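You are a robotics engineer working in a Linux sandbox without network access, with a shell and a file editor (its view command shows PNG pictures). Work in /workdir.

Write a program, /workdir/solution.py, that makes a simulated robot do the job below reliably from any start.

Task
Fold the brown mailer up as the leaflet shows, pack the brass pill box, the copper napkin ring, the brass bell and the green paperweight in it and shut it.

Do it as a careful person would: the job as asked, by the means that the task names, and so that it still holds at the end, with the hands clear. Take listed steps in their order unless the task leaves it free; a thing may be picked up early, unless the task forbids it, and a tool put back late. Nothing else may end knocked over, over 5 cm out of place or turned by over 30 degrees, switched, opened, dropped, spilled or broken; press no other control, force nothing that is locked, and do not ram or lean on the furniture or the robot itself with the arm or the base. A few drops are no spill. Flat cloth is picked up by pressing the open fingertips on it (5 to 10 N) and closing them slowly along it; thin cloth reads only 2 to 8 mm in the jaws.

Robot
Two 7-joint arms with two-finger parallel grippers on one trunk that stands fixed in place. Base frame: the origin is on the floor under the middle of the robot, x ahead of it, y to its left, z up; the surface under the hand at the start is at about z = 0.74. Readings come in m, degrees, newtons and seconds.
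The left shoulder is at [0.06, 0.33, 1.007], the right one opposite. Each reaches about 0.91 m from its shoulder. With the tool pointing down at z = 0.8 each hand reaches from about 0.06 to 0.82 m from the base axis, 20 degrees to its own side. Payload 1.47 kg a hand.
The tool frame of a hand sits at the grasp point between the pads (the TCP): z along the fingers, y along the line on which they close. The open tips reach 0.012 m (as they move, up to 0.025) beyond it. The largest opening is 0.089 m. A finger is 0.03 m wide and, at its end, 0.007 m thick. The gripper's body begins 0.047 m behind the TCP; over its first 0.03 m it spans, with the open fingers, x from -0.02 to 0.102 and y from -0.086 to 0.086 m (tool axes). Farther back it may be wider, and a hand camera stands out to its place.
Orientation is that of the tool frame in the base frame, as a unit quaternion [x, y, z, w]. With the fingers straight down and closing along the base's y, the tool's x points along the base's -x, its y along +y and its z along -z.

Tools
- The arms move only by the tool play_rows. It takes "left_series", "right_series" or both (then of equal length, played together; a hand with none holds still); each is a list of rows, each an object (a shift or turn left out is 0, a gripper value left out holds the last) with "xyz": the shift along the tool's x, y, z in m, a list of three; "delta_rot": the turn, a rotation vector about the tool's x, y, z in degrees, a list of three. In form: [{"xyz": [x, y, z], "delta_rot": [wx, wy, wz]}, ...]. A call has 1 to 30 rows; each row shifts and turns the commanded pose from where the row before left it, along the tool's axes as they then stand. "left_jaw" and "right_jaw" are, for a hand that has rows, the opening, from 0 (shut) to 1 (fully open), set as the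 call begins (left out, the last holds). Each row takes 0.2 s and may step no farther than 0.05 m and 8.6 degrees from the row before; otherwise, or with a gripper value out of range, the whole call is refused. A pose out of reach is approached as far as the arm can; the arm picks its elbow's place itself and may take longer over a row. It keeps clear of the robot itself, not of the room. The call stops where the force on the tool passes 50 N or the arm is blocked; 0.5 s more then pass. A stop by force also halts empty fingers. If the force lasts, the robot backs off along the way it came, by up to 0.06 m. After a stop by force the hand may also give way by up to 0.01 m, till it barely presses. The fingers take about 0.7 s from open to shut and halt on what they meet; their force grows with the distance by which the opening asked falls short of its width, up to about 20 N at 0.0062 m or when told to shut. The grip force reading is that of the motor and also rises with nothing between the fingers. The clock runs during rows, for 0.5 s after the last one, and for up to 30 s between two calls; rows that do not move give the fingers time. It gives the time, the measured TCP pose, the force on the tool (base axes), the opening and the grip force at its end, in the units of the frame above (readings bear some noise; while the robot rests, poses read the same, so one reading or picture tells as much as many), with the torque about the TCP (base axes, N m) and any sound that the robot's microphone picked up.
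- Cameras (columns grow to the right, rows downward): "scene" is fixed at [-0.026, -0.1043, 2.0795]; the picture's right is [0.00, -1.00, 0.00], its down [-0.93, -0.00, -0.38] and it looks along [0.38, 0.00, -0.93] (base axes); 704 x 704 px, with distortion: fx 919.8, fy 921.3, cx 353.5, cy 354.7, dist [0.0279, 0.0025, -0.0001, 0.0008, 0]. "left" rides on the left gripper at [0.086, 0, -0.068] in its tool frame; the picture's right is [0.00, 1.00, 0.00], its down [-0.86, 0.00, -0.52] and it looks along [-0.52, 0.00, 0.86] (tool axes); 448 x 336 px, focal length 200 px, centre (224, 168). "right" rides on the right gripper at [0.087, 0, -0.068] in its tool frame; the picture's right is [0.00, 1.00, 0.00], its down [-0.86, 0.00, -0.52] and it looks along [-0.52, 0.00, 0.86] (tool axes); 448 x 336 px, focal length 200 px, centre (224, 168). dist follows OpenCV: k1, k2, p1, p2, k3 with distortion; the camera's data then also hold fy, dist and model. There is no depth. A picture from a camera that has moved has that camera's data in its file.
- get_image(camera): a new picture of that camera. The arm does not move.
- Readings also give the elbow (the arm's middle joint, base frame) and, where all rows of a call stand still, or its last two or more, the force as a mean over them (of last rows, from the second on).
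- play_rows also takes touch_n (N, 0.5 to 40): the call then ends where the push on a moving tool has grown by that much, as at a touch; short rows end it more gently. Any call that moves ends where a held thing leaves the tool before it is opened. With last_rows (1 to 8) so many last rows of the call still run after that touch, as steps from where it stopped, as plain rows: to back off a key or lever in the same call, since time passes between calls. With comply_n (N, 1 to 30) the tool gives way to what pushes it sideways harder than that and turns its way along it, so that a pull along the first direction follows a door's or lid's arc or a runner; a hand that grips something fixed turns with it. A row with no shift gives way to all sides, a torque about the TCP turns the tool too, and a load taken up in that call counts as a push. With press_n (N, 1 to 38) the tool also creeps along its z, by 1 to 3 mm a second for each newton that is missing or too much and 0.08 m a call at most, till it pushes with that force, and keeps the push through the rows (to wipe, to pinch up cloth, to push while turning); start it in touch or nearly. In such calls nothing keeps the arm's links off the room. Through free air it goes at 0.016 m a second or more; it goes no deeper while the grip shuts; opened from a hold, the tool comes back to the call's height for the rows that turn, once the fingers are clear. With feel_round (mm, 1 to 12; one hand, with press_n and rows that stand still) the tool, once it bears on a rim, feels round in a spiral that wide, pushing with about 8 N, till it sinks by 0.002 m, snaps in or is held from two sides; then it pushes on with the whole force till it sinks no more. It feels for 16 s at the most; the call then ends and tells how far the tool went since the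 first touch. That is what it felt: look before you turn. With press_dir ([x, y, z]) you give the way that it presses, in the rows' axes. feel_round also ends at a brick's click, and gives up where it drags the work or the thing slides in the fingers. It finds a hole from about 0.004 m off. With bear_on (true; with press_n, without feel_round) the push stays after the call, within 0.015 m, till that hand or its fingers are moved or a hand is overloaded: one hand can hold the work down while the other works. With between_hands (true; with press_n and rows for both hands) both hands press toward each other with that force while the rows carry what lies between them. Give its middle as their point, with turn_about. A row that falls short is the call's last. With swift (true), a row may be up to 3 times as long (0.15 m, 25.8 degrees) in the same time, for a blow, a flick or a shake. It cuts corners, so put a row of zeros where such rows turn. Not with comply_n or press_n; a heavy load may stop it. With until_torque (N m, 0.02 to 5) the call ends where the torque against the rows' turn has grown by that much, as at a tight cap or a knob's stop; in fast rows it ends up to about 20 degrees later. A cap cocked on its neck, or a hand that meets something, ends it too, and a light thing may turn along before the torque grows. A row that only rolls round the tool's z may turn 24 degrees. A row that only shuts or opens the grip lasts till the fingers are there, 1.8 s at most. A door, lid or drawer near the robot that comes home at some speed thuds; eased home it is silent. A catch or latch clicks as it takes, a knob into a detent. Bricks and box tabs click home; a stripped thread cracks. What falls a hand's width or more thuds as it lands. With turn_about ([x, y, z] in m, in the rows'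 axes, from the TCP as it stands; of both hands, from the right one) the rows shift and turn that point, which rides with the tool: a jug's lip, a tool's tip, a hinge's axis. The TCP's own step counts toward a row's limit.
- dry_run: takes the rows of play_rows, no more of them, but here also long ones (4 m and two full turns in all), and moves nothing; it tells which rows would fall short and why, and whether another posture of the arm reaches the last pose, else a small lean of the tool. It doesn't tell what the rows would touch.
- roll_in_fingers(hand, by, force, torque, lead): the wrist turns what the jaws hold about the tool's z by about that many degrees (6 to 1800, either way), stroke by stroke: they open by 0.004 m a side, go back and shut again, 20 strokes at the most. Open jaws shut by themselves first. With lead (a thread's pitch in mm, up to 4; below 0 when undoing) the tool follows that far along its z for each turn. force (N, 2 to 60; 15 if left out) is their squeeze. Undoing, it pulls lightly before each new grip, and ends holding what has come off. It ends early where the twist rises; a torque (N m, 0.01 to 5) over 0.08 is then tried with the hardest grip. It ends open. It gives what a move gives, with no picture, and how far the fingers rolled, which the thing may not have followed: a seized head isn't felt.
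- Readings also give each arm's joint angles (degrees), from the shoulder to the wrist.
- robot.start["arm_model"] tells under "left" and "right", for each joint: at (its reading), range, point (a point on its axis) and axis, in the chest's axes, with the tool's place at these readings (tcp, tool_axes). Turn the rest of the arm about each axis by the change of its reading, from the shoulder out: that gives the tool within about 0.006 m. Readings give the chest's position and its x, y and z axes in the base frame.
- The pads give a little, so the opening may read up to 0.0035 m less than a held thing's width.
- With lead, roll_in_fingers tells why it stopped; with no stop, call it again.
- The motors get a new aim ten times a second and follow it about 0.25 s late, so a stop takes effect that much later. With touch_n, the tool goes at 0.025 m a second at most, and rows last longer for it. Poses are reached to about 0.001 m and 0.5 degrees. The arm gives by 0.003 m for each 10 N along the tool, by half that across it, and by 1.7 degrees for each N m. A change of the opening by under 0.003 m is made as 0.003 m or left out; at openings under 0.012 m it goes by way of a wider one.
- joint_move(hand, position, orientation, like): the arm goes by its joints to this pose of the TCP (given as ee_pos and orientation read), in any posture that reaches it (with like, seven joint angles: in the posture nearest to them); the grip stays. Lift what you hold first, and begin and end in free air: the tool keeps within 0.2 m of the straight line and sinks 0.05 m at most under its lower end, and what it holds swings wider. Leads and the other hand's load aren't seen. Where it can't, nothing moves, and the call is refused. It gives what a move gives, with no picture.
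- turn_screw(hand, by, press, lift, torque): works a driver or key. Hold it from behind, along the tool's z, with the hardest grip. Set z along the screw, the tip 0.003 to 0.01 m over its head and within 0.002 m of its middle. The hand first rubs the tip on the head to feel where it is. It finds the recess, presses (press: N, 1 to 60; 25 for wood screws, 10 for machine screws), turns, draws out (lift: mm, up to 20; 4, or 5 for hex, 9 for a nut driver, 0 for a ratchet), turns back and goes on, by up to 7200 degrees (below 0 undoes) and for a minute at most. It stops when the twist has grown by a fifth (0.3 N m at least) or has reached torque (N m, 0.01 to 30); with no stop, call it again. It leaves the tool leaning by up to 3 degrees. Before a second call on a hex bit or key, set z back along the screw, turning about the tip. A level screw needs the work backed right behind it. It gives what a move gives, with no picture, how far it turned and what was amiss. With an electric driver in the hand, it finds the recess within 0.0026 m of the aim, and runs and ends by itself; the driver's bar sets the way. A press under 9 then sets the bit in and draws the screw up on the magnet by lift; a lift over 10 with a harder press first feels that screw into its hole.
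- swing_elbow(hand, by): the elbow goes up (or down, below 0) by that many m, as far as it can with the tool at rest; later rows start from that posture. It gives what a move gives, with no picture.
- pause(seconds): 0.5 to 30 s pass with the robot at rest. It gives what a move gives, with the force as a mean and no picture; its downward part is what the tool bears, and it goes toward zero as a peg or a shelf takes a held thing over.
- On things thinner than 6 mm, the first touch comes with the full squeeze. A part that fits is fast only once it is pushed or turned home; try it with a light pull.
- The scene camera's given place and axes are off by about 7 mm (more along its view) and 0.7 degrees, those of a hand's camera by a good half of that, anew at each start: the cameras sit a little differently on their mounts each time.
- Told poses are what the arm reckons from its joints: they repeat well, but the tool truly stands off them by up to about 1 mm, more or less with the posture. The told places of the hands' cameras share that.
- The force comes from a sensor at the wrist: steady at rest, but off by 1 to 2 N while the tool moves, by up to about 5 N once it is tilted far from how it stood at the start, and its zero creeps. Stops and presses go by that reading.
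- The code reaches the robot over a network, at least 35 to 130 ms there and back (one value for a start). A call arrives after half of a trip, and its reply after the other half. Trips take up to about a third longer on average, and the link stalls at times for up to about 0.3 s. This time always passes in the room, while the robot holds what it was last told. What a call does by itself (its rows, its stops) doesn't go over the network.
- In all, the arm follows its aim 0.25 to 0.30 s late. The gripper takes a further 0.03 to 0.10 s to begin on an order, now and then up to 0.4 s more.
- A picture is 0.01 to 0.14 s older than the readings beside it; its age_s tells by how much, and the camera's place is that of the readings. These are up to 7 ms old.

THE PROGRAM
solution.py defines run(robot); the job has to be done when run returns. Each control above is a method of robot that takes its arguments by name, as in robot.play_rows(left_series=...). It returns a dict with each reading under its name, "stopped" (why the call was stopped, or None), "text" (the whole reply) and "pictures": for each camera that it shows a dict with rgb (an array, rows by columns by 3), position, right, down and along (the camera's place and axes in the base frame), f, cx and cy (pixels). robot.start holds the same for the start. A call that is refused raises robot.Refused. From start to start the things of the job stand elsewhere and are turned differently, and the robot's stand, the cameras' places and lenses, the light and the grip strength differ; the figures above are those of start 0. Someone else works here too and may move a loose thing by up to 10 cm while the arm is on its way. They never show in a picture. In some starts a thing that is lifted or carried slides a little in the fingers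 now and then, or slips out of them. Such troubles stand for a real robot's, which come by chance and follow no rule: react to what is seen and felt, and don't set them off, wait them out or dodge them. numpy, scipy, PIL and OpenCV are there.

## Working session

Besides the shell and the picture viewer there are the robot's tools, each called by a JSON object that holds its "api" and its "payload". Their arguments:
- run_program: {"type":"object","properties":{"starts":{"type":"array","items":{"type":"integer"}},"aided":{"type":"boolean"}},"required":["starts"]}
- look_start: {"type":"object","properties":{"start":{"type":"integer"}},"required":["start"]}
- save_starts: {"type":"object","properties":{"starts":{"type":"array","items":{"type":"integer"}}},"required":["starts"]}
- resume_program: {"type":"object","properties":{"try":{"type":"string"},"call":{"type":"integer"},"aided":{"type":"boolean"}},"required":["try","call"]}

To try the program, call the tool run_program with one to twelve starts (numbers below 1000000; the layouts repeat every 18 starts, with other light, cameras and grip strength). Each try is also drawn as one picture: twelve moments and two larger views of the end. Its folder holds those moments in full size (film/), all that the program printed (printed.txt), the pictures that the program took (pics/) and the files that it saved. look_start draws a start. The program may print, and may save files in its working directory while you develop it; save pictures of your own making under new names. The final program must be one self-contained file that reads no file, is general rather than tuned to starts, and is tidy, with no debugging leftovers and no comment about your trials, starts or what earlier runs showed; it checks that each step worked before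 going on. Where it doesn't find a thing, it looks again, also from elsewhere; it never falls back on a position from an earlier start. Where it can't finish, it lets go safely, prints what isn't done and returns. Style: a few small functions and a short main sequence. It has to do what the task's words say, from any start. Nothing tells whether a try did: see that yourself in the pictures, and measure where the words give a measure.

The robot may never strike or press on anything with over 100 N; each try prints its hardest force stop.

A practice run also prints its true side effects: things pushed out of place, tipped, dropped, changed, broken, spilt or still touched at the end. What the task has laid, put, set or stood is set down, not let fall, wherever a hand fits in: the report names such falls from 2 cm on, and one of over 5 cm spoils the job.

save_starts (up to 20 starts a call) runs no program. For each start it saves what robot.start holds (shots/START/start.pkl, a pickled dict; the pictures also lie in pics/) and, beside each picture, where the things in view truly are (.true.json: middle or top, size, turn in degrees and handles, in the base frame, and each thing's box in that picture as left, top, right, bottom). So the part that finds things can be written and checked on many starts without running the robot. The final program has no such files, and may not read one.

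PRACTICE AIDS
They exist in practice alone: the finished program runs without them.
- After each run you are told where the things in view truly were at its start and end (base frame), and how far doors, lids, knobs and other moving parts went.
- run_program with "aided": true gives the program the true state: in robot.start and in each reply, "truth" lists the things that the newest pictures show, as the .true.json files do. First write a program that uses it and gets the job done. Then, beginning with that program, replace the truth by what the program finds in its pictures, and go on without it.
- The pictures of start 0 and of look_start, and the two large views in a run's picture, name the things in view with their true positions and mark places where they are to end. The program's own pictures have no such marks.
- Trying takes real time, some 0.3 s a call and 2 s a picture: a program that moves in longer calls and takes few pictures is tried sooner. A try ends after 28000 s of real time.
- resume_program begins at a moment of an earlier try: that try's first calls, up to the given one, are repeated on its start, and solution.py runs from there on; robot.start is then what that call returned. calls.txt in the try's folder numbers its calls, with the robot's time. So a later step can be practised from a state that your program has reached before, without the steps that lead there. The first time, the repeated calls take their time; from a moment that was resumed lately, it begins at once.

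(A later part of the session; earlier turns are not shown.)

{"api": "run_program", "payload": {"starts": [54,55,56,57,58,59,61,62,63,64,66,67]}}

```text
start 54: the program ran to its end; ended at 926 s after 596 calls; force stops 0; side effects: none; picture: runs/103_start54/film.png
truly, at the start (base frame, m): brown mailer middle [0.401, -0.052, 0.741], turned -106.0 degrees; brass pill box middle [0.395, 0.271, 0.751], turned 98.0 degrees; brown mailer inside top [0.405, -0.053, 0.743], turned -106.0 degrees; copper napkin ring middle [0.628, 0.167, 0.753], turned 48.0 degrees; brass bell middle [0.435, -0.343, 0.756], turned -148.0 degrees; green paperweight middle [0.519, -0.374, 0.749], turned -49.0 degrees; brown mailer right back ear middle [0.453, -0.187, 0.741], turned to 0.0 degrees (shut 90.0, open 0.0); brown mailer right lid wing middle [0.542, -0.198, 0.741], turned to 0.0 degrees (shut 90.0, open 0.0); brown mailer right inner wall middle [0.35, -0.231, 0.741], turned to 0.0 degrees (shut 90.0, open 0.0); brown mailer right wall top middle [0.359, -0.201, 0.741], turned to 0.0 degrees (shut 90.0, open 0.0); brown mailer right outer wall middle [0.368, -0.17, 0.741], turned to -0.0 degrees (shut 90.0, open 0.0); brown mailer left inner wall middle [0.451, 0.128, 0.741], turned to 0.0 degrees (shut 90.0, open 0.0); brown mailer left wall top middle [0.442, 0.097, 0.741], turned to 0.0 degrees (shut 90.0, open 0.0); brown mailer left outer wall middle [0.434, 0.066, 0.741], turned to -0.0 degrees (shut 90.0, open 0.0); brown mailer left front ear middle [0.348, 0.083, 0.741], turned to -0.0 degrees (shut 90.0, open 0.0); brown mailer left back ear middle [0.515, 0.037, 0.741], turned to 0.0 degrees (shut 90.0, open 0.0)
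truly, at the end (base frame, m): brown mailer left wall top middle [0.505, 0.091, 0.8], turned to 88.1 degrees (shut 90.0, open 0.0); brown mailer right wall top middle [0.518, -0.089, 0.8], turned to 89.7 degrees (shut 90.0, open 0.0); brown mailer left lid wing middle [0.505, 0.083, 0.777], turned to 90.5 degrees (shut 90.0, open 0.0); brown mailer left outer wall middle [0.504, 0.094, 0.771], turned to 89.5 degrees (shut 90.0, open 0.0); brown mailer left inner wall middle [0.505, 0.087, 0.771], turned to 91.2 degrees (shut 90.0, open 0.0); brown mailer right lid wing middle [0.517, -0.081, 0.777], turned to 88.9 degrees (shut 90.0, open 0.0); brown mailer right outer wall middle [0.518, -0.092, 0.771], turned to 89.5 degrees (shut 90.0, open 0.0); brown mailer right inner wall middle [0.518, -0.085, 0.771], turned to 89.6 degrees (shut 90.0, open 0.0); brown mailer lid middle [0.512, 0.001, 0.798], turned to 89.8 degrees (shut 90.0, open 0.0); brown mailer tuck flap middle [0.455, -0.003, 0.772], turned to 89.8 degrees (shut 90.0, open 0.0); brown mailer front wall middle [0.452, -0.003, 0.77], turned to 89.1 degrees (shut 90.0, open 0.0); brown mailer back wall middle [0.569, 0.005, 0.771], turned to 91.3 degrees (shut 90.0, open 0.0); leaflet middle [0.807, -0.374, 0.873], turned -106.0 degrees
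truly, parts that move: brown mailer right back ear turns from 90 (shut) to 0 (open) degrees: 0 at the start, 0 to 166.6 on the way, 89.5 at the end; brown mailer right lid wing turns from 90 (shut) to 0 (open) degrees: 0 at the start, -6.5 to 172 on the way, 88.9 at the end; brown mailer right inner wall turns from 90 (shut) to 0 (open) degrees: 0 at the start, 0 to 105.4 on the way, 89.6 at the end; brown mailer right wall top turns from 90 (shut) to 0 (open) degrees: 0 at the start, -0.2 to 99.5 on the way, 89.7 at the end; brown mailer right outer wall turns from 90 (shut) to 0 (open) degrees: -0 at the start, -0 to 90.4 on the way, 89.5 at the end; brown mailer left inner wall turns from 90 (shut) to 0 (open) degrees: 0 at the start, 0 to 99.7 on the way, 91.2 at the end; brown mailer left wall top turns from 90 (shut) to 0 (open) degrees: 0 at the start, 0 to 99.4 on the way, 88.1 at the end; brown mailer left outer wall turns from 90 (shut) to 0 (open) degrees: -0 at the start, -0 to 90.4 on the way, 89.5 at the end
pack_one: a ware is not where it was
pack_one: a ware slipped out of the fingers
The mailer is folded, packed and shut.

start 55: the program ran to its end; ended at 829 s after 511 calls; force stops 0; side effects: none; picture: runs/103_start55/film.png
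truly, at the start (base frame, m): brown mailer middle [0.448, -0.049, 0.741], turned -95.0 degrees; brass pill box middle [0.457, 0.248, 0.751], turned 2.0 degrees; brown mailer inside top [0.452, -0.05, 0.743], turned -95.0 degrees; copper napkin ring middle [0.759, 0.166, 0.753], turned -126.0 degrees; brass bell middle [0.566, -0.3, 0.756], turned -64.0 degrees; green paperweight middle [0.57, -0.21, 0.749], turned 159.0 degrees; brown mailer right wall top middle [0.435, -0.204, 0.741], turned to 0.0 degrees (shut 90.0, open 0.0); brown mailer right inner wall middle [0.433, -0.235, 0.741], turned to 0.0 degrees (shut 90.0, open 0.0); brown mailer right outer wall middle [0.438, -0.171, 0.741], turned to -0.0 degrees (shut 90.0, open 0.0); brown mailer left inner wall middle [0.464, 0.137, 0.741], turned to 0.0 degrees (shut 90.0, open 0.0); brown mailer right front ear middle [0.352, -0.158, 0.741], turned to -0.0 degrees (shut 90.0, open 0.0); brown mailer left wall top middle [0.461, 0.105, 0.741], turned to 0.0 degrees (shut 90.0, open 0.0); brown mailer left outer wall middle [0.458, 0.073, 0.741], turned to -0.0 degrees (shut 90.0, open 0.0); brown mailer right back ear middle [0.525, -0.172, 0.741], turned to 0.0 degrees (shut 90.0, open 0.0); brown mailer left front ear middle [0.371, 0.074, 0.741], turned to -0.0 degrees (shut 90.0, open 0.0); brown mailer left back ear middle [0.544, 0.059, 0.741], turned to 0.0 degrees (shut 90.0, open 0.0)
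truly, at the end (base frame, m): brown mailer middle [0.51, -0.004, 0.741], turned -88.0 degrees; brown mailer right wall top middle [0.513, -0.094, 0.8], turned to 88.9 degrees (shut 90.0, open 0.0); brown mailer left wall top middle [0.508, 0.086, 0.8], turned to 88.7 degrees (shut 90.0, open 0.0); brown mailer right lid wing middle [0.511, -0.086, 0.778], turned to 88.9 degrees (shut 90.0, open 0.0); brown mailer left lid wing middle [0.507, 0.079, 0.778], turned to 88.9 degrees (shut 90.0, open 0.0); brown mailer right outer wall middle [0.513, -0.097, 0.771], turned to 89.5 degrees (shut 90.0, open 0.0); brown mailer left outer wall middle [0.507, 0.09, 0.771], turned to 89.5 degrees (shut 90.0, open 0.0); brown mailer right inner wall middle [0.512, -0.09, 0.771], turned to 90.4 degrees (shut 90.0, open 0.0); brown mailer left inner wall middle [0.508, 0.083, 0.771], turned to 90.6 degrees (shut 90.0, open 0.0); brown mailer lid middle [0.51, -0.004, 0.799], turned to 88.9 degrees (shut 90.0, open 0.0); brown mailer tuck flap middle [0.454, -0.005, 0.774], turned to 90.7 degrees (shut 90.0, open 0.0); brown mailer front wall middle [0.451, -0.005, 0.77], turned to 89.1 degrees (shut 90.0, open 0.0); brown mailer back wall middle [0.568, -0.002, 0.771], turned to 91.3 degrees (shut 90.0, open 0.0); leaflet middle [0.813, -0.21, 0.873], turned -96.0 degrees
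truly, parts that move: brown mailer right wall top turns from 90 (shut) to 0 (open) degrees: 0 at the start, -0.1 to 99.5 on the way, 88.9 at the end; brown mailer right inner wall turns from 90 (shut) to 0 (open) degrees: 0 at the start, 0 to 101.8 on the way, 90.4 at the end; brown mailer right outer wall turns from 90 (shut) to 0 (open) degrees: -0 at the start, -1 to 90.4 on the way, 89.5 at the end; brown mailer left inner wall turns from 90 (shut) to 0 (open) degrees: 0 at the start, 0 to 106.7 on the way, 90.6 at the end; brown mailer right front ear turns from 90 (shut) to 0 (open) degrees: -0 at the start, -0 to 172 on the way, 89.5 at the end; brown mailer left wall top turns from 90 (shut) to 0 (open) degrees: 0 at the start, 0 to 99.6 on the way, 88.7 at the end; brown mailer left outer wall turns from 90 (shut) to 0 (open) degrees: -0 at the start, -0 to 90.4 on the way, 89.5 at the end; brown mailer right back ear turns from 90 (shut) to 0 (open) degrees: 0 at the start, 0 to 166.9 on the way, 89.5 at the end
The mailer is folded, packed and shut.

start 56: the program ran to its end; ended at 842 s after 537 calls; force stops 0; side effects: none; picture: runs/103_start56/film.png
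truly, at the start (base frame, m): brown mailer middle [0.549, 0.028, 0.741], turned -124.0 degrees; brass pill box middle [0.446, 0.253, 0.751], turned -11.0 degrees; brown mailer inside top [0.552, 0.025, 0.743], turned -124.0 degrees; copper napkin ring middle [0.533, 0.358, 0.753], turned -166.0 degrees; brass bell middle [0.539, -0.308, 0.756], turned -121.0 degrees; green paperweight middle [0.603, -0.199, 0.749], turned 170.0 degrees; brown mailer right inner wall middle [0.446, -0.128, 0.741], turned to 0.0 degrees (shut 90.0, open 0.0); brown mailer right wall top middle [0.463, -0.101, 0.741], turned to 0.0 degrees (shut 90.0, open 0.0); brown mailer right outer wall middle [0.481, -0.074, 0.741], turned to -0.0 degrees (shut 90.0, open 0.0); brown mailer right front ear middle [0.413, -0.021, 0.741], turned to -0.0 degrees (shut 90.0, open 0.0); brown mailer right back ear middle [0.557, -0.117, 0.741], turned to 0.0 degrees (shut 90.0, open 0.0); brown mailer right lid wing middle [0.638, -0.156, 0.741], turned to 0.0 degrees (shut 90.0, open 0.0); brown mailer front wall middle [0.476, 0.076, 0.741], turned to 0.0 degrees (shut 90.0, open 0.0); brown mailer back wall middle [0.623, -0.021, 0.741], turned to -0.0 degrees (shut 90.0, open 0.0); brown mailer left front ear middle [0.541, 0.172, 0.741], turned to -0.0 degrees (shut 90.0, open 0.0); brown mailer lid middle [0.694, -0.069, 0.741], turned to -0.0 degrees (shut 90.0, open 0.0)
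truly, at the end (base frame, m): brown mailer right wall top middle [0.508, -0.089, 0.8], turned to 89.2 degrees (shut 90.0, open 0.0); brown mailer left wall top middle [0.513, 0.092, 0.8], turned to 88.2 degrees (shut 90.0, open 0.0); brown mailer right lid wing middle [0.507, -0.08, 0.778], turned to 90.7 degrees (shut 90.0, open 0.0); brown mailer left lid wing middle [0.512, 0.083, 0.778], turned to 91.9 degrees (shut 90.0, open 0.0); brown mailer right outer wall middle [0.507, -0.092, 0.771], turned to 89.5 degrees (shut 90.0, open 0.0); brown mailer left outer wall middle [0.513, 0.095, 0.771], turned to 89.5 degrees (shut 90.0, open 0.0); brown mailer left inner wall middle [0.513, 0.088, 0.771], turned to 91.1 degrees (shut 90.0, open 0.0); brown mailer right inner wall middle [0.508, -0.085, 0.771], turned to 90.1 degrees (shut 90.0, open 0.0); brown mailer lid middle [0.511, 0.002, 0.799], turned to 89.0 degrees (shut 90.0, open 0.0); brown mailer tuck flap middle [0.454, 0.003, 0.773], turned to 90.6 degrees (shut 90.0, open 0.0); brown mailer front wall middle [0.451, 0.003, 0.77], turned to 89.1 degrees (shut 90.0, open 0.0); brown mailer back wall middle [0.569, 0.0, 0.771], turned to 91.3 degrees (shut 90.0, open 0.0); leaflet middle [0.848, -0.329, 0.873], turned -109.0 degrees
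truly, parts that move: brown mailer right inner wall turns from 90 (shut) to 0 (open) degrees: 0 at the start, 0 to 107.5 on the way, 90.1 at the end; brown mailer right wall top turns from 90 (shut) to 0 (open) degrees: 0 at the start, -0.1 to 99.5 on the way, 89.2 at the end; brown mailer right outer wall turns from 90 (shut) to 0 (open) degrees: -0 at the start, -0.9 to 90.4 on the way, 89.5 at the end; brown mailer right front ear turns from 90 (shut) to 0 (open) degrees: -0 at the start, -0 to 172 on the way, 89.5 at the end; brown mailer right back ear turns from 90 (shut) to 0 (open) degrees: 0 at the start, 0 to 166.7 on the way, 89.5 at the end; brown mailer right lid wing turns from 90 (shut) to 0 (open) degrees: 0 at the start, -5.8 to 172 on the way, 90.7 at the end; brown mailer front wall turns from 90 (shut) to 0 (open) degrees: 0 at the start, -1.2 to 90 on the way, 89.1 at the end; brown mailer back wall turns from 90 (shut) to 0 (open) degrees: -0 at the start, -0.1 to 91.3 on the way, 91.3 at the end
clear_space: a ware slipped out of the fingers
The mailer is folded, packed and shut.

start 57: the program ran to its end; ended at 843 s after 538 calls; force stops 0; side effects: none; picture: runs/103_start57/film.png
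truly, at the start (base frame, m): brown mailer middle [0.548, -0.088, 0.741], turned -80.0 degrees; brass pill box middle [0.646, 0.232, 0.751], turned 98.0 degrees; brown mailer inside top [0.552, -0.087, 0.743], turned -80.0 degrees; copper napkin ring middle [0.692, 0.135, 0.753], turned -45.0 degrees; brass bell middle [0.495, -0.316, 0.756], turned 8.0 degrees; green paperweight middle [0.713, -0.273, 0.749], turned 150.0 degrees; brown mailer right front ear middle [0.482, -0.216, 0.741], turned to -0.0 degrees (shut 90.0, open 0.0); brown mailer front wall middle [0.461, -0.102, 0.741], turned to 0.0 degrees (shut 90.0, open 0.0); brown mailer right outer wall middle [0.568, -0.208, 0.741], turned to -0.0 degrees (shut 90.0, open 0.0); brown mailer right wall top middle [0.574, -0.24, 0.741], turned to 0.0 degrees (shut 90.0, open 0.0); brown mailer right inner wall middle [0.579, -0.272, 0.741], turned to 0.0 degrees (shut 90.0, open 0.0); brown mailer left front ear middle [0.443, 0.013, 0.741], turned to -0.0 degrees (shut 90.0, open 0.0); brown mailer right back ear middle [0.653, -0.188, 0.741], turned to 0.0 degrees (shut 90.0, open 0.0); brown mailer back wall middle [0.635, -0.073, 0.741], turned to -0.0 degrees (shut 90.0, open 0.0); brown mailer left outer wall middle [0.528, 0.033, 0.741], turned to -0.0 degrees (shut 90.0, open 0.0); brown mailer left wall top middle [0.522, 0.065, 0.741], turned to 0.0 degrees (shut 90.0, open 0.0)
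truly, at the end (base frame, m): brown mailer left wall top middle [0.508, 0.091, 0.8], turned to 88.0 degrees (shut 90.0, open 0.0); brown mailer right wall top middle [0.521, -0.089, 0.8], turned to 86.2 degrees (shut 90.0, open 0.0); brown mailer left lid wing middle [0.508, 0.083, 0.777], turned to 90.4 degrees (shut 90.0, open 0.0); brown mailer left outer wall middle [0.508, 0.094, 0.771], turned to 89.5 degrees (shut 90.0, open 0.0); brown mailer left inner wall middle [0.508, 0.087, 0.771], turned to 91.3 degrees (shut 90.0, open 0.0); brown mailer right lid wing middle [0.52, -0.081, 0.777], turned to 88.9 degrees (shut 90.0, open 0.0); brown mailer right outer wall middle [0.521, -0.092, 0.771], turned to 89.5 degrees (shut 90.0, open 0.0); brown mailer right inner wall middle [0.521, -0.085, 0.771], turned to 93.1 degrees (shut 90.0, open 0.0); brown mailer lid middle [0.515, 0.001, 0.798], turned to 89.9 degrees (shut 90.0, open 0.0); brown mailer tuck flap middle [0.458, -0.003, 0.771], turned to 89.7 degrees (shut 90.0, open 0.0); brown mailer front wall middle [0.455, -0.003, 0.77], turned to 89.1 degrees (shut 90.0, open 0.0); brown mailer back wall middle [0.573, 0.005, 0.771], turned to 91.3 degrees (shut 90.0, open 0.0)
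truly, parts that move: brown mailer right front ear turns from 90 (shut) to 0 (open) degrees: -0 at the start, -0.1 to 172 on the way, 89.5 at the end; brown mailer front wall turns from 90 (shut) to 0 (open) degrees: 0 at the start, -0.1 to 91 on the way, 89.1 at the end; brown mailer right outer wall turns from 90 (shut) to 0 (open) degrees: -0 at the start, -0 to 90.3 on the way, 89.5 at the end; brown mailer right wall top turns from 90 (shut) to 0 (open) degrees: 0 at the start, -0.4 to 89.3 on the way, 86.2 at the end; brown mailer right inner wall turns from 90 (shut) to 0 (open) degrees: 0 at the start, 0 to 110.8 on the way, 93.1 at the end; brown mailer left front ear turns from 90 (shut) to 0 (open) degrees: -0 at the start, -0.1 to 172 on the way, 89.5 at the end; brown mailer right back ear turns from 90 (shut) to 0 (open) degrees: 0 at the start, 0 to 168.8 on the way, 89.5 at the end; brown mailer back wall turns from 90 (shut) to 0 (open) degrees: -0 at the start, -0.1 to 92.3 on the way, 91.3 at the end
The mailer is folded, packed and shut.

start 58: the program ran to its end; ended at 867 s after 540 calls; force stops 0; side effects: none; picture: runs/103_start58/film.png
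truly, at the start (base frame, m): brown mailer middle [0.479, -0.027, 0.741], turned 16.0 degrees; brass pill box middle [0.412, 0.369, 0.751], turned 113.0 degrees; brown mailer inside top [0.478, -0.023, 0.743], turned 16.0 degrees; copper napkin ring middle [0.738, 0.095, 0.753], turned -118.0 degrees; brass bell middle [0.49, -0.242, 0.756], turned -176.0 degrees; green paperweight middle [0.314, -0.187, 0.749], turned -12.0 degrees; brown mailer tuck flap middle [0.408, 0.22, 0.741], turned to -0.0 degrees (shut 90.0, open 0.0); brown mailer lid middle [0.431, 0.141, 0.741], turned to -0.0 degrees (shut 90.0, open 0.0); brown mailer right lid wing middle [0.53, 0.17, 0.741], turned to 0.0 degrees (shut 90.0, open 0.0); brown mailer left lid wing middle [0.331, 0.114, 0.741], turned to 0.0 degrees (shut 90.0, open 0.0); brown mailer back wall middle [0.455, 0.058, 0.741], turned to -0.0 degrees (shut 90.0, open 0.0); brown mailer left front ear middle [0.391, -0.142, 0.741], turned to -0.0 degrees (shut 90.0, open 0.0); brown mailer front wall middle [0.503, -0.111, 0.741], turned to 0.0 degrees (shut 90.0, open 0.0); brown mailer right back ear middle [0.567, 0.088, 0.741], turned to 0.0 degrees (shut 90.0, open 0.0); brown mailer left back ear middle [0.344, 0.025, 0.741], turned to 0.0 degrees (shut 90.0, open 0.0); brown mailer left outer wall middle [0.361, -0.061, 0.741], turned to -0.0 degrees (shut 90.0, open 0.0)
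truly, at the end (base frame, m): brown mailer middle [0.504, 0.002, 0.741], turned -88.0 degrees; brown mailer left wall top middle [0.501, 0.092, 0.8], turned to 89.5 degrees (shut 90.0, open 0.0); brown mailer right wall top middle [0.508, -0.088, 0.8], turned to 86.1 degrees (shut 90.0, open 0.0); brown mailer left outer wall middle [0.5, 0.096, 0.771], turned to 89.5 degrees (shut 90.0, open 0.0); brown mailer left lid wing middle [0.501, 0.084, 0.776], turned to 90.8 degrees (shut 90.0, open 0.0); brown mailer right outer wall middle [0.508, -0.091, 0.771], turned to 89.5 degrees (shut 90.0, open 0.0); brown mailer right lid wing middle [0.508, -0.079, 0.776], turned to 90.7 degrees (shut 90.0, open 0.0); brown mailer left inner wall middle [0.501, 0.089, 0.771], turned to 89.8 degrees (shut 90.0, open 0.0); brown mailer right inner wall middle [0.508, -0.084, 0.771], turned to 93.1 degrees (shut 90.0, open 0.0); brown mailer lid middle [0.505, 0.002, 0.798], turned to 90.5 degrees (shut 90.0, open 0.0); brown mailer tuck flap middle [0.448, 0.0, 0.77], turned to 89.1 degrees (shut 90.0, open 0.0); brown mailer front wall middle [0.445, 0.0, 0.77], turned to 89.1 degrees (shut 90.0, open 0.0); brown mailer back wall middle [0.563, 0.005, 0.771], turned to 91.3 degrees (shut 90.0, open 0.0); leaflet middle [0.852, -0.198, 0.873], turned -89.0 degrees
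truly, parts that move: brown mailer tuck flap turns from 90 (shut) to 0 (open) degrees: -0 at the start, -0.5 to 114.7 on the way, 89.1 at the end; brown mailer lid turns from 90 (shut) to 0 (open) degrees: -0 at the start, -3.4 to 90.5 on the way, 90.5 at the end; brown mailer right lid wing turns from 90 (shut) to 0 (open) degrees: 0 at the start, -8.1 to 172 on the way, 90.7 at the end; brown mailer left lid wing turns from 90 (shut) to 0 (open) degrees: 0 at the start, -4.2 to 172 on the way, 90.8 at the end; brown mailer back wall turns from 90 (shut) to 0 (open) degrees: -0 at the start, -0.1 to 91.3 on the way, 91.3 at the end; brown mailer left front ear turns from 90 (shut) to 0 (open) degrees: -0 at the start, -0.1 to 172 on the way, 89.5 at the end; brown mailer front wall turns from 90 (shut) to 0 (open) degrees: 0 at the start, 0 to 89.8 on the way, 89.1 at the end; brown mailer right back ear turns from 90 (shut) to 0 (open) degrees: 0 at the start, 0 to 167.7 on the way, 89.5 at the end
The mailer is folded, packed and shut.

start 59: the program ran to its end; ended at 854 s after 542 calls; force stops 0; side effects: none; picture: runs/103_start59/film.png
truly, at the start (base frame, m): brown mailer middle [0.389, 0.058, 0.741], turned -98.0 degrees; brass pill box middle [0.541, 0.345, 0.751], turned 23.0 degrees; brown mailer inside top [0.393, 0.057, 0.743], turned -98.0 degrees; copper napkin ring middle [0.633, 0.234, 0.753], turned -73.0 degrees; brass bell middle [0.364, -0.337, 0.756], turned -38.0 degrees; green paperweight middle [0.531, -0.288, 0.749], turned -11.0 degrees; brown mailer right back ear middle [0.459, -0.069, 0.741], turned to 0.0 degrees (shut 90.0, open 0.0); brown mailer right lid wing middle [0.548, -0.069, 0.741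], turned to 0.0 degrees (shut 90.0, open 0.0); brown mailer right inner wall middle [0.363, -0.127, 0.741], turned to 0.0 degrees (shut 90.0, open 0.0); brown mailer left inner wall middle [0.415, 0.243, 0.741], turned to 0.0 degrees (shut 90.0, open 0.0); brown mailer left wall top middle [0.41, 0.211, 0.741], turned to 0.0 degrees (shut 90.0, open 0.0); brown mailer left outer wall middle [0.406, 0.179, 0.741], turned to -0.0 degrees (shut 90.0, open 0.0); brown mailer right wall top middle [0.367, -0.095, 0.741], turned to 0.0 degrees (shut 90.0, open 0.0); leaflet middle [0.768, -0.315, 0.873], turned -87.0 degrees; brown mailer left front ear middle [0.319, 0.185, 0.741], turned to -0.0 degrees (shut 90.0, open 0.0); brown mailer right outer wall middle [0.372, -0.063, 0.741], turned to -0.0 degrees (shut 90.0, open 0.0)
truly, at the end (base frame, m): brown mailer left wall top middle [0.51, 0.092, 0.8], turned to 86.8 degrees (shut 90.0, open 0.0); brown mailer right wall top middle [0.517, -0.088, 0.8], turned to 86.6 degrees (shut 90.0, open 0.0); brown mailer left outer wall middle [0.51, 0.095, 0.771], turned to 89.5 degrees (shut 90.0, open 0.0); brown mailer left lid wing middle [0.51, 0.084, 0.776], turned to 90.8 degrees (shut 90.0, open 0.0); brown mailer right lid wing middle [0.517, -0.08, 0.776], turned to 88.9 degrees (shut 90.0, open 0.0); brown mailer right outer wall middle [0.517, -0.091, 0.771], turned to 89.5 degrees (shut 90.0, open 0.0); brown mailer left inner wall middle [0.51, 0.088, 0.771], turned to 92.5 degrees (shut 90.0, open 0.0); brown mailer right inner wall middle [0.517, -0.084, 0.771], turned to 92.7 degrees (shut 90.0, open 0.0); brown mailer lid middle [0.514, 0.002, 0.798], turned to 90.5 degrees (shut 90.0, open 0.0); brown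 mailer tuck flap middle [0.457, 0.0, 0.77], turned to 89.1 degrees (shut 90.0, open 0.0); brown mailer front wall middle [0.454, 0.0, 0.77], turned to 89.1 degrees (shut 90.0, open 0.0); brown mailer back wall middle [0.572, 0.004, 0.771], turned to 91.2 degrees (shut 90.0, open 0.0); leaflet middle [0.768, -0.315, 0.873], turned -87.0 degrees
truly, parts that move: brown mailer right back ear turns from 90 (shut) to 0 (open) degrees: 0 at the start, 0 to 167.1 on the way, 89.5 at the end; brown mailer right lid wing turns from 90 (shut) to 0 (open) degrees: 0 at the start, -8 to 172 on the way, 88.9 at the end; brown mailer right inner wall turns from 90 (shut) to 0 (open) degrees: 0 at the start, 0 to 110.2 on the way, 92.7 at the end; brown mailer left inner wall turns from 90 (shut) to 0 (open) degrees: 0 at the start, 0 to 107.9 on the way, 92.5 at the end; brown mailer left wall top turns from 90 (shut) to 0 (open) degrees: 0 at the start, 0 to 99.4 on the way, 86.8 at the end; brown mailer left outer wall turns from 90 (shut) to 0 (open) degrees: -0 at the start, -0 to 90.4 on the way, 89.5 at the end; brown mailer right wall top turns from 90 (shut) to 0 (open) degrees: 0 at the start, -0.2 to 99.3 on the way, 86.6 at the end; brown mailer left front ear turns from 90 (shut) to 0 (open) degrees: -0 at the start, -0 to 172 on the way, 89.5 at the end
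pack_one: a ware is not where it was
The mailer is folded, packed and shut.

start 61: the program ran to its end; ended at 798 s after 502 calls; force stops 0; side effects: none; picture: runs/103_start61/film.png
truly, at the start (base frame, m): brown mailer middle [0.412, 0.024, 0.741], turned -91.0 degrees; brass pill box middle [0.402, 0.344, 0.751], turned -30.0 degrees; brown mailer inside top [0.416, 0.024, 0.743], turned -91.0 degrees; copper napkin ring middle [0.633, 0.324, 0.753], turned 86.0 degrees; brass bell middle [0.414, -0.265, 0.756], turned -72.0 degrees; green paperweight middle [0.666, -0.212, 0.749], turned 12.0 degrees; brown mailer left inner wall middle [0.415, 0.211, 0.741], turned to 0.0 degrees (shut 90.0, open 0.0); brown mailer left wall top middle [0.415, 0.179, 0.741], turned to 0.0 degrees (shut 90.0, open 0.0); brown mailer left outer wall middle [0.414, 0.147, 0.741], turned to -0.0 degrees (shut 90.0, open 0.0); brown mailer left back ear middle [0.501, 0.139, 0.741], turned to 0.0 degrees (shut 90.0, open 0.0); brown mailer right wall top middle [0.409, -0.131, 0.741], turned to 0.0 degrees (shut 90.0, open 0.0); brown mailer right inner wall middle [0.408, -0.162, 0.741], turned to 0.0 degrees (shut 90.0, open 0.0); brown mailer right outer wall middle [0.41, -0.098, 0.741], turned to -0.0 degrees (shut 90.0, open 0.0); brown mailer right front ear middle [0.323, -0.09, 0.741], turned to -0.0 degrees (shut 90.0, open 0.0); brown mailer left front ear middle [0.327, 0.142, 0.741], turned to -0.0 degrees (shut 90.0, open 0.0); brown mailer right back ear middle [0.496, -0.093, 0.741], turned to 0.0 degrees (shut 90.0, open 0.0)
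truly, at the end (base frame, m): brown mailer middle [0.509, 0.0, 0.741], turned -86.0 degrees; brown mailer left wall top middle [0.503, 0.09, 0.8], turned to 86.8 degrees (shut 90.0, open 0.0); brown mailer right wall top middle [0.515, -0.09, 0.8], turned to 86.9 degrees (shut 90.0, open 0.0); brown mailer left lid wing middle [0.503, 0.082, 0.777], turned to 88.9 degrees (shut 90.0, open 0.0); brown mailer left outer wall middle [0.503, 0.093, 0.771], turned to 89.5 degrees (shut 90.0, open 0.0); brown mailer left inner wall middle [0.504, 0.086, 0.771], turned to 92.5 degrees (shut 90.0, open 0.0); brown mailer right lid wing middle [0.514, -0.082, 0.777], turned to 90.6 degrees (shut 90.0, open 0.0); brown mailer right outer wall middle [0.515, -0.094, 0.771], turned to 89.5 degrees (shut 90.0, open 0.0); brown mailer right inner wall middle [0.515, -0.087, 0.771], turned to 92.4 degrees (shut 90.0, open 0.0); brown mailer lid middle [0.509, 0.0, 0.799], turned to 89.7 degrees (shut 90.0, open 0.0); brown mailer tuck flap middle [0.453, -0.004, 0.772], turned to 89.9 degrees (shut 90.0, open 0.0); brown mailer front wall middle [0.45, -0.004, 0.77], turned to 89.1 degrees (shut 90.0, open 0.0); brown mailer back wall middle [0.567, 0.004, 0.771], turned to 91.3 degrees (shut 90.0, open 0.0); leaflet middle [0.836, -0.144, 0.873], turned -87.0 degrees
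truly, parts that move: brown mailer left inner wall turns from 90 (shut) to 0 (open) degrees: 0 at the start, 0 to 109 on the way, 92.5 at the end; brown mailer left wall top turns from 90 (shut) to 0 (open) degrees: 0 at the start, 0 to 99.5 on the way, 86.8 at the end; brown mailer left outer wall turns from 90 (shut) to 0 (open) degrees: -0 at the start, -0 to 90.4 on the way, 89.5 at the end; brown mailer left back ear turns from 90 (shut) to 0 (open) degrees: 0 at the start, 0 to 167.4 on the way, 89.5 at the end; brown mailer right wall top turns from 90 (shut) to 0 (open) degrees: 0 at the start, -0.1 to 87.3 on the way, 86.9 at the end; brown mailer right inner wall turns from 90 (shut) to 0 (open) degrees: 0 at the start, 0 to 110.3 on the way, 92.4 at the end; brown mailer right outer wall turns from 90 (shut) to 0 (open) degrees: -0 at the start, -0.2 to 90.3 on the way, 89.5 at the end; brown mailer right front ear turns from 90 (shut) to 0 (open) degrees: -0 at the start, -0 to 172 on the way, 89.5 at the end
The mailer is folded, packed and shut.

start 62: the program ran to its end; ended at 822 s after 541 calls; force stops 0; side effects: none; picture: runs/103_start62/film.png
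truly, at the start (base frame, m): brown mailer middle [0.369, 0.006, 0.741], turned -97.0 degrees; brass pill box middle [0.313, 0.256, 0.751], turned -72.0 degrees; brown mailer inside top [0.373, 0.006, 0.743], turned -97.0 degrees; copper napkin ring middle [0.544, 0.254, 0.753], turned 61.0 degrees; brass bell middle [0.313, -0.269, 0.756], turned -142.0 degrees; green paperweight middle [0.522, -0.256, 0.749], turned 108.0 degrees; brown mailer left inner wall middle [0.393, 0.191, 0.741], turned to 0.0 degrees (shut 90.0, open 0.0); brown mailer left wall top middle [0.389, 0.16, 0.741], turned to 0.0 degrees (shut 90.0, open 0.0); brown mailer left outer wall middle [0.385, 0.128, 0.741], turned to -0.0 degrees (shut 90.0, open 0.0); brown mailer left back ear middle [0.47, 0.11, 0.741], turned to 0.0 degrees (shut 90.0, open 0.0); brown mailer right inner wall middle [0.346, -0.179, 0.741], turned to 0.0 degrees (shut 90.0, open 0.0); brown mailer right wall top middle [0.35, -0.148, 0.741], turned to 0.0 degrees (shut 90.0, open 0.0); brown mailer left front ear middle [0.298, 0.132, 0.741], turned to -0.0 degrees (shut 90.0, open 0.0); brown mailer right back ear middle [0.441, -0.12, 0.741], turned to 0.0 degrees (shut 90.0, open 0.0); brown mailer right outer wall middle [0.354, -0.115, 0.741], turned to -0.0 degrees (shut 90.0, open 0.0); brown mailer left lid wing middle [0.557, 0.086, 0.741], turned to 0.0 degrees (shut 90.0, open 0.0)
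truly, at the end (base frame, m): brown mailer left wall top middle [0.525, 0.091, 0.8], turned to 89.0 degrees (shut 90.0, open 0.0); brown mailer right wall top middle [0.521, -0.089, 0.8], turned to 88.8 degrees (shut 90.0, open 0.0); brown mailer left lid wing middle [0.524, 0.083, 0.778], turned to 89.9 degrees (shut 90.0, open 0.0); brown mailer right lid wing middle [0.52, -0.081, 0.778], turned to 88.9 degrees (shut 90.0, open 0.0); brown mailer left outer wall middle [0.525, 0.095, 0.771], turned to 89.5 degrees (shut 90.0, open 0.0); brown mailer right outer wall middle [0.521, -0.093, 0.771], turned to 89.5 degrees (shut 90.0, open 0.0); brown mailer left inner wall middle [0.525, 0.087, 0.771], turned to 90.2 degrees (shut 90.0, open 0.0); brown mailer right inner wall middle [0.521, -0.085, 0.771], turned to 90.5 degrees (shut 90.0, open 0.0); brown mailer lid middle [0.523, 0.001, 0.799], turned to 89.3 degrees (shut 90.0, open 0.0); brown mailer tuck flap middle [0.466, 0.002, 0.773], turned to 90.3 degrees (shut 90.0, open 0.0); brown mailer front wall middle [0.463, 0.002, 0.77], turned to 89.1 degrees (shut 90.0, open 0.0); brown mailer back wall middle [0.581, 0.0, 0.771], turned to 91.3 degrees (shut 90.0, open 0.0); leaflet middle [0.793, -0.455, 0.873], turned -85.0 degrees
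truly, parts that move: brown mailer left inner wall turns from 90 (shut) to 0 (open) degrees: 0 at the start, 0 to 108.6 on the way, 90.2 at the end; brown mailer left wall top turns from 90 (shut) to 0 (open) degrees: 0 at the start, 0 to 99.5 on the way, 89 at the end; brown mailer left outer wall turns from 90 (shut) to 0 (open) degrees: -0 at the start, -0 to 90.4 on the way, 89.5 at the end; brown mailer left back ear turns from 90 (shut) to 0 (open) degrees: 0 at the start, 0 to 168 on the way, 89.5 at the end; brown mailer right inner wall turns from 90 (shut) to 0 (open) degrees: 0 at the start, 0 to 105.8 on the way, 90.5 at the end; brown mailer right wall top turns from 90 (shut) to 0 (open) degrees: 0 at the start, -0.1 to 99.6 on the way, 88.8 at the end; brown mailer left front ear turns from 90 (shut) to 0 (open) degrees: -0 at the start, -0 to 172 on the way, 89.5 at the end; brown mailer right back ear turns from 90 (shut) to 0 (open) degrees: 0 at the start, 0 to 166.4 on the way, 89.5 at the end
clear_space: a ware slipped out of the fingers
The mailer is folded, packed and shut.

start 63: the program ran to its end; ended at 960 s after 624 calls; force stops 0; side effects: none; picture: runs/103_start63/film.png
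truly, at the start (base frame, m): brown mailer middle [0.503, 0.032, 0.741], turned -90.0 degrees; brass pill box middle [0.368, 0.261, 0.751], turned -66.0 degrees; brown mailer inside top [0.507, 0.032, 0.743], turned -90.0 degrees; copper napkin ring middle [0.635, 0.288, 0.753], turned 90.0 degrees; brass bell middle [0.603, -0.317, 0.756], turned -58.0 degrees; green paperweight middle [0.495, -0.286, 0.749], turned -23.0 degrees; brown mailer left outer wall middle [0.502, 0.154, 0.741], turned to -0.0 degrees (shut 90.0, open 0.0); brown mailer left wall top middle [0.502, 0.186, 0.741], turned to 0.0 degrees (shut 90.0, open 0.0); brown mailer left front ear middle [0.416, 0.147, 0.741], turned to -0.0 degrees (shut 90.0, open 0.0); brown mailer left inner wall middle [0.502, 0.218, 0.741], turned to 0.0 degrees (shut 90.0, open 0.0); brown mailer left back ear middle [0.589, 0.148, 0.741], turned to 0.0 degrees (shut 90.0, open 0.0); brown mailer front wall middle [0.415, 0.031, 0.741], turned to 0.0 degrees (shut 90.0, open 0.0); brown mailer back wall middle [0.591, 0.032, 0.741], turned to -0.0 degrees (shut 90.0, open 0.0); brown mailer right inner wall middle [0.504, -0.155, 0.741], turned to 0.0 degrees (shut 90.0, open 0.0); brown mailer right front ear middle [0.417, -0.085, 0.741], turned to -0.0 degrees (shut 90.0, open 0.0); brown mailer right wall top middle [0.504, -0.123, 0.741], turned to 0.0 degrees (shut 90.0, open 0.0)
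truly, at the end (base frame, m): brown mailer left wall top middle [0.511, 0.089, 0.8], turned to 88.6 degrees (shut 90.0, open 0.0); brown mailer right wall top middle [0.512, -0.092, 0.8], turned to 88.1 degrees (shut 90.0, open 0.0); brown mailer left outer wall middle [0.511, 0.092, 0.771], turned to 89.5 degrees (shut 90.0, open 0.0); brown mailer left lid wing middle [0.511, 0.08, 0.776], turned to 90.9 degrees (shut 90.0, open 0.0); brown mailer right outer wall middle [0.512, -0.095, 0.771], turned to 89.5 degrees (shut 90.0, open 0.0); brown mailer right lid wing middle [0.512, -0.083, 0.776], turned to 90.2 degrees (shut 90.0, open 0.0); brown mailer left inner wall middle [0.511, 0.085, 0.771], turned to 90.7 degrees (shut 90.0, open 0.0); brown mailer right inner wall middle [0.512, -0.088, 0.771], turned to 91.2 degrees (shut 90.0, open 0.0); brown mailer lid middle [0.512, -0.001, 0.797], turned to 90.9 degrees (shut 90.0, open 0.0); brown mailer front wall middle [0.452, -0.002, 0.77], turned to 89.2 degrees (shut 90.0, open 0.0); brown mailer tuck flap middle [0.455, -0.002, 0.77], turned to 88.6 degrees (shut 90.0, open 0.0); brown mailer back wall middle [0.57, -0.001, 0.771], turned to 91.2 degrees (shut 90.0, open 0.0); leaflet middle [0.798, -0.332, 0.873], turned -85.0 degrees
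truly, parts that move: brown mailer left outer wall turns from 90 (shut) to 0 (open) degrees: -0 at the start, -0 to 90.4 on the way, 89.5 at the end; brown mailer left wall top turns from 90 (shut) to 0 (open) degrees: 0 at the start, 0 to 99.4 on the way, 88.6 at the end; brown mailer left front ear turns from 90 (shut) to 0 (open) degrees: -0 at the start, -0 to 172 on the way, 89.5 at the end; brown mailer left inner wall turns from 90 (shut) to 0 (open) degrees: 0 at the start, 0 to 108 on the way, 90.7 at the end; brown mailer left back ear turns from 90 (shut) to 0 (open) degrees: 0 at the start, 0 to 167.3 on the way, 89.5 at the end; brown mailer front wall turns from 90 (shut) to 0 (open) degrees: 0 at the start, -0.1 to 91 on the way, 89.2 at the end; brown mailer back wall turns from 90 (shut) to 0 (open) degrees: -0 at the start, -0.1 to 91.3 on the way, 91.2 at the end; brown mailer right inner wall turns from 90 (shut) to 0 (open) degrees: 0 at the start, 0 to 100.5 on the way, 91.2 at the end
raise_side: the front wall is not between the fingers
raise_side: the front wall is not between the fingers
The mailer is folded, packed and shut.

start 64: the program ran to its end; ended at 799 s after 509 calls; force stops 0; side effects: none; picture: runs/103_start64/film.png
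truly, at the start (base frame, m): brown mailer middle [0.426, 0.106, 0.741], turned -113.0 degrees; brass pill box middle [0.597, 0.401, 0.751], turned -68.0 degrees; brown mailer inside top [0.429, 0.105, 0.743], turned -113.0 degrees; copper napkin ring middle [0.428, 0.376, 0.753], turned 23.0 degrees; brass bell middle [0.408, -0.28, 0.756], turned 13.0 degrees; green paperweight middle [0.606, -0.184, 0.749], turned -15.0 degrees; brown mailer left wall top middle [0.485, 0.249, 0.741], turned to 0.0 degrees (shut 90.0, open 0.0); brown mailer left outer wall middle [0.473, 0.219, 0.741], turned to -0.0 degrees (shut 90.0, open 0.0); brown mailer left front ear middle [0.39, 0.246, 0.741], turned to -0.0 degrees (shut 90.0, open 0.0); brown mailer left inner wall middle [0.497, 0.279, 0.741], turned to 0.0 degrees (shut 90.0, open 0.0); brown mailer left back ear middle [0.55, 0.18, 0.741], turned to 0.0 degrees (shut 90.0, open 0.0); brown mailer front wall middle [0.345, 0.14, 0.741], turned to 0.0 degrees (shut 90.0, open 0.0); brown mailer back wall middle [0.507, 0.072, 0.741], turned to -0.0 degrees (shut 90.0, open 0.0); brown mailer left lid wing middle [0.627, 0.134, 0.741], turned to 0.0 degrees (shut 90.0, open 0.0); brown mailer right inner wall middle [0.354, -0.066, 0.741], turned to 0.0 degrees (shut 90.0, open 0.0); brown mailer right wall top middle [0.366, -0.037, 0.741], turned to 0.0 degrees (shut 90.0, open 0.0)
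truly, at the end (base frame, m): brown mailer middle [0.518, -0.004, 0.741], turned -87.0 degrees; brown mailer left wall top middle [0.512, 0.086, 0.8], turned to 88.2 degrees (shut 90.0, open 0.0); brown mailer right wall top middle [0.523, -0.094, 0.8], turned to 88.1 degrees (shut 90.0, open 0.0); brown mailer left lid wing middle [0.512, 0.078, 0.778], turned to 90.6 degrees (shut 90.0, open 0.0); brown mailer left outer wall middle [0.512, 0.089, 0.771], turned to 89.5 degrees (shut 90.0, open 0.0); brown mailer right lid wing middle [0.521, -0.085, 0.778], turned to 92.0 degrees (shut 90.0, open 0.0); brown mailer left inner wall middle [0.512, 0.082, 0.771], turned to 91.1 degrees (shut 90.0, open 0.0); brown mailer right outer wall middle [0.523, -0.097, 0.771], turned to 89.5 degrees (shut 90.0, open 0.0); brown mailer right inner wall middle [0.523, -0.09, 0.771], turned to 91.1 degrees (shut 90.0, open 0.0); brown mailer lid middle [0.518, -0.004, 0.8], turned to 88.7 degrees (shut 90.0, open 0.0); brown mailer tuck flap middle [0.461, -0.007, 0.774], turned to 90.9 degrees (shut 90.0, open 0.0); brown mailer front wall middle [0.458, -0.008, 0.77], turned to 89.1 degrees (shut 90.0, open 0.0); brown mailer back wall middle [0.576, -0.001, 0.771], turned to 91.2 degrees (shut 90.0, open 0.0); leaflet middle [0.852, -0.231, 0.873], turned -86.0 degrees
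truly, parts that move: brown mailer left wall top turns from 90 (shut) to 0 (open) degrees: 0 at the start, 0 to 99.4 on the way, 88.2 at the end; brown mailer left outer wall turns from 90 (shut) to 0 (open) degrees: -0 at the start, -0 to 90.4 on the way, 89.5 at the end; brown mailer left front ear turns from 90 (shut) to 0 (open) degrees: -0 at the start, -0.1 to 172 on the way, 89.5 at the end; brown mailer left inner wall turns from 90 (shut) to 0 (open) degrees: 0 at the start, 0 to 107.9 on the way, 91.1 at the end; brown mailer left back ear turns from 90 (shut) to 0 (open) degrees: 0 at the start, 0 to 167.2 on the way, 89.5 at the end; brown mailer front wall turns from 90 (shut) to 0 (open) degrees: 0 at the start, -0.3 to 90.8 on the way, 89.1 at the end; brown mailer back wall turns from 90 (shut) to 0 (open) degrees: -0 at the start, -0.1 to 91.3 on the way, 91.2 at the end; brown mailer left lid wing turns from 90 (shut) to 0 (open) degrees: 0 at the start, -4.2 to 172 on the way, 90.6 at the end
The mailer is folded, packed and shut.

start 66: the program ran to its end; ended at 893 s after 579 calls; force stops 0; side effects: none; picture: runs/103_start66/film.png
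truly, at the start (base frame, m): brown mailer middle [0.393, 0.042, 0.741], turned -88.0 degrees; brass pill box middle [0.379, 0.42, 0.751], turned -175.0 degrees; brown mailer inside top [0.397, 0.042, 0.743], turned -88.0 degrees; copper napkin ring middle [0.649, 0.325, 0.753], turned 129.0 degrees; brass bell middle [0.555, -0.237, 0.756], turned 83.0 degrees; green paperweight middle [0.606, -0.178, 0.749], turned -178.0 degrees; brown mailer right back ear middle [0.484, -0.07, 0.741], turned to 0.0 degrees (shut 90.0, open 0.0); brown mailer right wall top middle [0.399, -0.112, 0.741], turned to 0.0 degrees (shut 90.0, open 0.0); brown mailer right outer wall middle [0.398, -0.08, 0.741], turned to -0.0 degrees (shut 90.0, open 0.0); brown mailer right inner wall middle [0.4, -0.144, 0.741], turned to 0.0 degrees (shut 90.0, open 0.0); brown mailer left wall top middle [0.386, 0.197, 0.741], turned to 0.0 degrees (shut 90.0, open 0.0); brown mailer left outer wall middle [0.388, 0.165, 0.741], turned to -0.0 degrees (shut 90.0, open 0.0); brown mailer left inner wall middle [0.385, 0.229, 0.741], turned to 0.0 degrees (shut 90.0, open 0.0); brown mailer left back ear middle [0.474, 0.162, 0.741], turned to 0.0 degrees (shut 90.0, open 0.0); brown mailer right lid wing middle [0.572, -0.054, 0.741], turned to 0.0 degrees (shut 90.0, open 0.0); brown mailer right front ear middle [0.311, -0.077, 0.741], turned to -0.0 degrees (shut 90.0, open 0.0)
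truly, at the end (base frame, m): brown mailer left wall top middle [0.513, 0.09, 0.8], turned to 88.1 degrees (shut 90.0, open 0.0); brown mailer right wall top middle [0.515, -0.09, 0.8], turned to 88.4 degrees (shut 90.0, open 0.0); brown mailer left outer wall middle [0.513, 0.094, 0.771], turned to 89.5 degrees (shut 90.0, open 0.0); brown mailer left lid wing middle [0.513, 0.083, 0.776], turned to 88.9 degrees (shut 90.0, open 0.0); brown mailer right outer wall middle [0.515, -0.093, 0.771], turned to 89.5 degrees (shut 90.0, open 0.0); brown mailer right lid wing middle [0.515, -0.082, 0.776], turned to 90.9 degrees (shut 90.0, open 0.0); brown mailer left inner wall middle [0.513, 0.087, 0.771], turned to 91.2 degrees (shut 90.0, open 0.0); brown mailer right inner wall middle [0.515, -0.086, 0.771], turned to 90.9 degrees (shut 90.0, open 0.0); brown mailer lid middle [0.514, 0.0, 0.797], turned to 91.0 degrees (shut 90.0, open 0.0); brown mailer front wall middle [0.455, 0.0, 0.77], turned to 89.1 degrees (shut 90.0, open 0.0); brown mailer tuck flap middle [0.458, 0.0, 0.769], turned to 88.6 degrees (shut 90.0, open 0.0); brown mailer back wall middle [0.572, 0.001, 0.771], turned to 91.3 degrees (shut 90.0, open 0.0); leaflet middle [0.856, -0.195, 0.873], turned -93.0 degrees
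truly, parts that move: brown mailer right back ear turns from 90 (shut) to 0 (open) degrees: 0 at the start, 0 to 168.2 on the way, 89.5 at the end; brown mailer right wall top turns from 90 (shut) to 0 (open) degrees: 0 at the start, -0.6 to 88.5 on the way, 88.4 at the end; brown mailer right outer wall turns from 90 (shut) to 0 (open) degrees: -0 at the start, -0 to 90.4 on the way, 89.5 at the end; brown mailer right inner wall turns from 90 (shut) to 0 (open) degrees: 0 at the start, 0 to 110.4 on the way, 90.9 at the end; brown mailer left wall top turns from 90 (shut) to 0 (open) degrees: 0 at the start, 0 to 99.6 on the way, 88.1 at the end; brown mailer left outer wall turns from 90 (shut) to 0 (open) degrees: -0 at the start, -0 to 90.4 on the way, 89.5 at the end; brown mailer left inner wall turns from 90 (shut) to 0 (open) degrees: 0 at the start, 0 to 108.3 on the way, 91.2 at the end; brown mailer left back ear turns from 90 (shut) to 0 (open) degrees: 0 at the start, 0 to 168.3 on the way, 89.5 at the end
clear_space: a ware slipped out of the fingers
pack_one: a ware slipped out of the fingers
The mailer is folded, packed and shut.

start 67: the program ran to its end; ended at 810 s after 517 calls; force stops 0; side effects: none; picture: runs/103_start67/film.png
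truly, at the start (base frame, m): brown mailer middle [0.403, -0.017, 0.741], turned -119.0 degrees; brass pill box middle [0.521, 0.235, 0.751], turned -162.0 degrees; brown mailer inside top [0.406, -0.019, 0.743], turned -119.0 degrees; copper napkin ring middle [0.413, 0.354, 0.753], turned 110.0 degrees; brass bell middle [0.654, -0.274, 0.756], turned 95.0 degrees; green paperweight middle [0.463, -0.282, 0.749], turned 143.0 degrees; brown mailer right back ear middle [0.421, -0.16, 0.741], turned to 0.0 degrees (shut 90.0, open 0.0); brown mailer right lid wing middle [0.505, -0.193, 0.741], turned to 0.0 degrees (shut 90.0, open 0.0); brown mailer right outer wall middle [0.342, -0.124, 0.741], turned to -0.0 degrees (shut 90.0, open 0.0); brown mailer right wall top middle [0.327, -0.152, 0.741], turned to 0.0 degrees (shut 90.0, open 0.0); brown mailer right inner wall middle [0.311, -0.179, 0.741], turned to 0.0 degrees (shut 90.0, open 0.0); brown mailer back wall middle [0.479, -0.06, 0.741], turned to -0.0 degrees (shut 90.0, open 0.0); brown mailer lid middle [0.555, -0.102, 0.741], turned to -0.0 degrees (shut 90.0, open 0.0); brown mailer right front ear middle [0.27, -0.075, 0.741], turned to -0.0 degrees (shut 90.0, open 0.0); brown mailer left front ear middle [0.384, 0.127, 0.741], turned to -0.0 degrees (shut 90.0, open 0.0); brown mailer left inner wall middle [0.494, 0.146, 0.741], turned to 0.0 degrees (shut 90.0, open 0.0)
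truly, at the end (base frame, m): brown mailer right wall top middle [0.517, -0.094, 0.8], turned to 85.0 degrees (shut 90.0, open 0.0); brown mailer left wall top middle [0.521, 0.086, 0.8], turned to 86.8 degrees (shut 90.0, open 0.0); brown mailer right lid wing middle [0.516, -0.087, 0.777], turned to 88.9 degrees (shut 90.0, open 0.0); brown mailer left lid wing middle [0.52, 0.078, 0.777], turned to 90.1 degrees (shut 90.0, open 0.0); brown mailer right outer wall middle [0.517, -0.098, 0.771], turned to 89.5 degrees (shut 90.0, open 0.0); brown mailer left outer wall middle [0.521, 0.089, 0.771], turned to 89.5 degrees (shut 90.0, open 0.0); brown mailer right inner wall middle [0.517, -0.091, 0.772], turned to 94.2 degrees (shut 90.0, open 0.0); brown mailer left inner wall middle [0.521, 0.082, 0.771], turned to 92.5 degrees (shut 90.0, open 0.0); brown mailer lid middle [0.519, -0.004, 0.799], turned to 89.6 degrees (shut 90.0, open 0.0); brown mailer tuck flap middle [0.462, -0.003, 0.772], turned to 90.0 degrees (shut 90.0, open 0.0); brown mailer front wall middle [0.459, -0.003, 0.77], turned to 89.1 degrees (shut 90.0, open 0.0); brown mailer back wall middle [0.577, -0.005, 0.771], turned to 91.2 degrees (shut 90.0, open 0.0); leaflet middle [0.851, -0.246, 0.873], turned -89.0 degrees
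truly, parts that move: brown mailer right back ear turns from 90 (shut) to 0 (open) degrees: 0 at the start, 0 to 168.6 on the way, 89.5 at the end; brown mailer right lid wing turns from 90 (shut) to 0 (open) degrees: 0 at the start, -8.8 to 172 on the way, 88.9 at the end; brown mailer right outer wall turns from 90 (shut) to 0 (open) degrees: -0 at the start, -0 to 90.3 on the way, 89.5 at the end; brown mailer right wall top turns from 90 (shut) to 0 (open) degrees: 0 at the start, -0.2 to 85.1 on the way, 85 at the end; brown mailer right inner wall turns from 90 (shut) to 0 (open) degrees: 0 at the start, 0 to 110.6 on the way, 94.2 at the end; brown mailer back wall turns from 90 (shut) to 0 (open) degrees: -0 at the start, -0.1 to 91.3 on the way, 91.2 at the end; brown mailer lid turns from 90 (shut) to 0 (open) degrees: -0 at the start, -2.4 to 89.6 on the way, 89.6 at the end; brown mailer right front ear turns from 90 (shut) to 0 (open) degrees: -0 at the start, -0 to 171.8 on the way, 89.5 at the end
The mailer is folded, packed and shut.
```

```bash
cd /workdir; for d in runs/103_*; do echo "$(basename $d): $(tr '\n' '|' < $d/printed.txt | cut -c1-400)"; done
```

```text
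103_start54: pack_one: a ware is not where it was|pack_one: a ware slipped out of the fingers|The mailer is folded, packed and shut.|
103_start55: The mailer is folded, packed and shut.|
103_start56: clear_space: a ware slipped out of the fingers|The mailer is folded, packed and shut.|
103_start57: The mailer is folded, packed and shut.|
103_start58: The mailer is folded, packed and shut.|
103_start59: pack_one: a ware is not where it was|The mailer is folded, packed and shut.|
103_start61: The mailer is folded, packed and shut.|
103_start62: clear_space: a ware slipped out of the fingers|The mailer is folded, packed and shut.|
103_start63: raise_side: the front wall is not between the fingers|raise_side: the front wall is not between the fingers|The mailer is folded, packed and shut.|
103_start64: The mailer is folded, packed and shut.|
103_start66: clear_space: a ware slipped out of the fingers|pack_one: a ware slipped out of the fingers|The mailer is folded, packed and shut.|
103_start67: The mailer is folded, packed and shut.|
```

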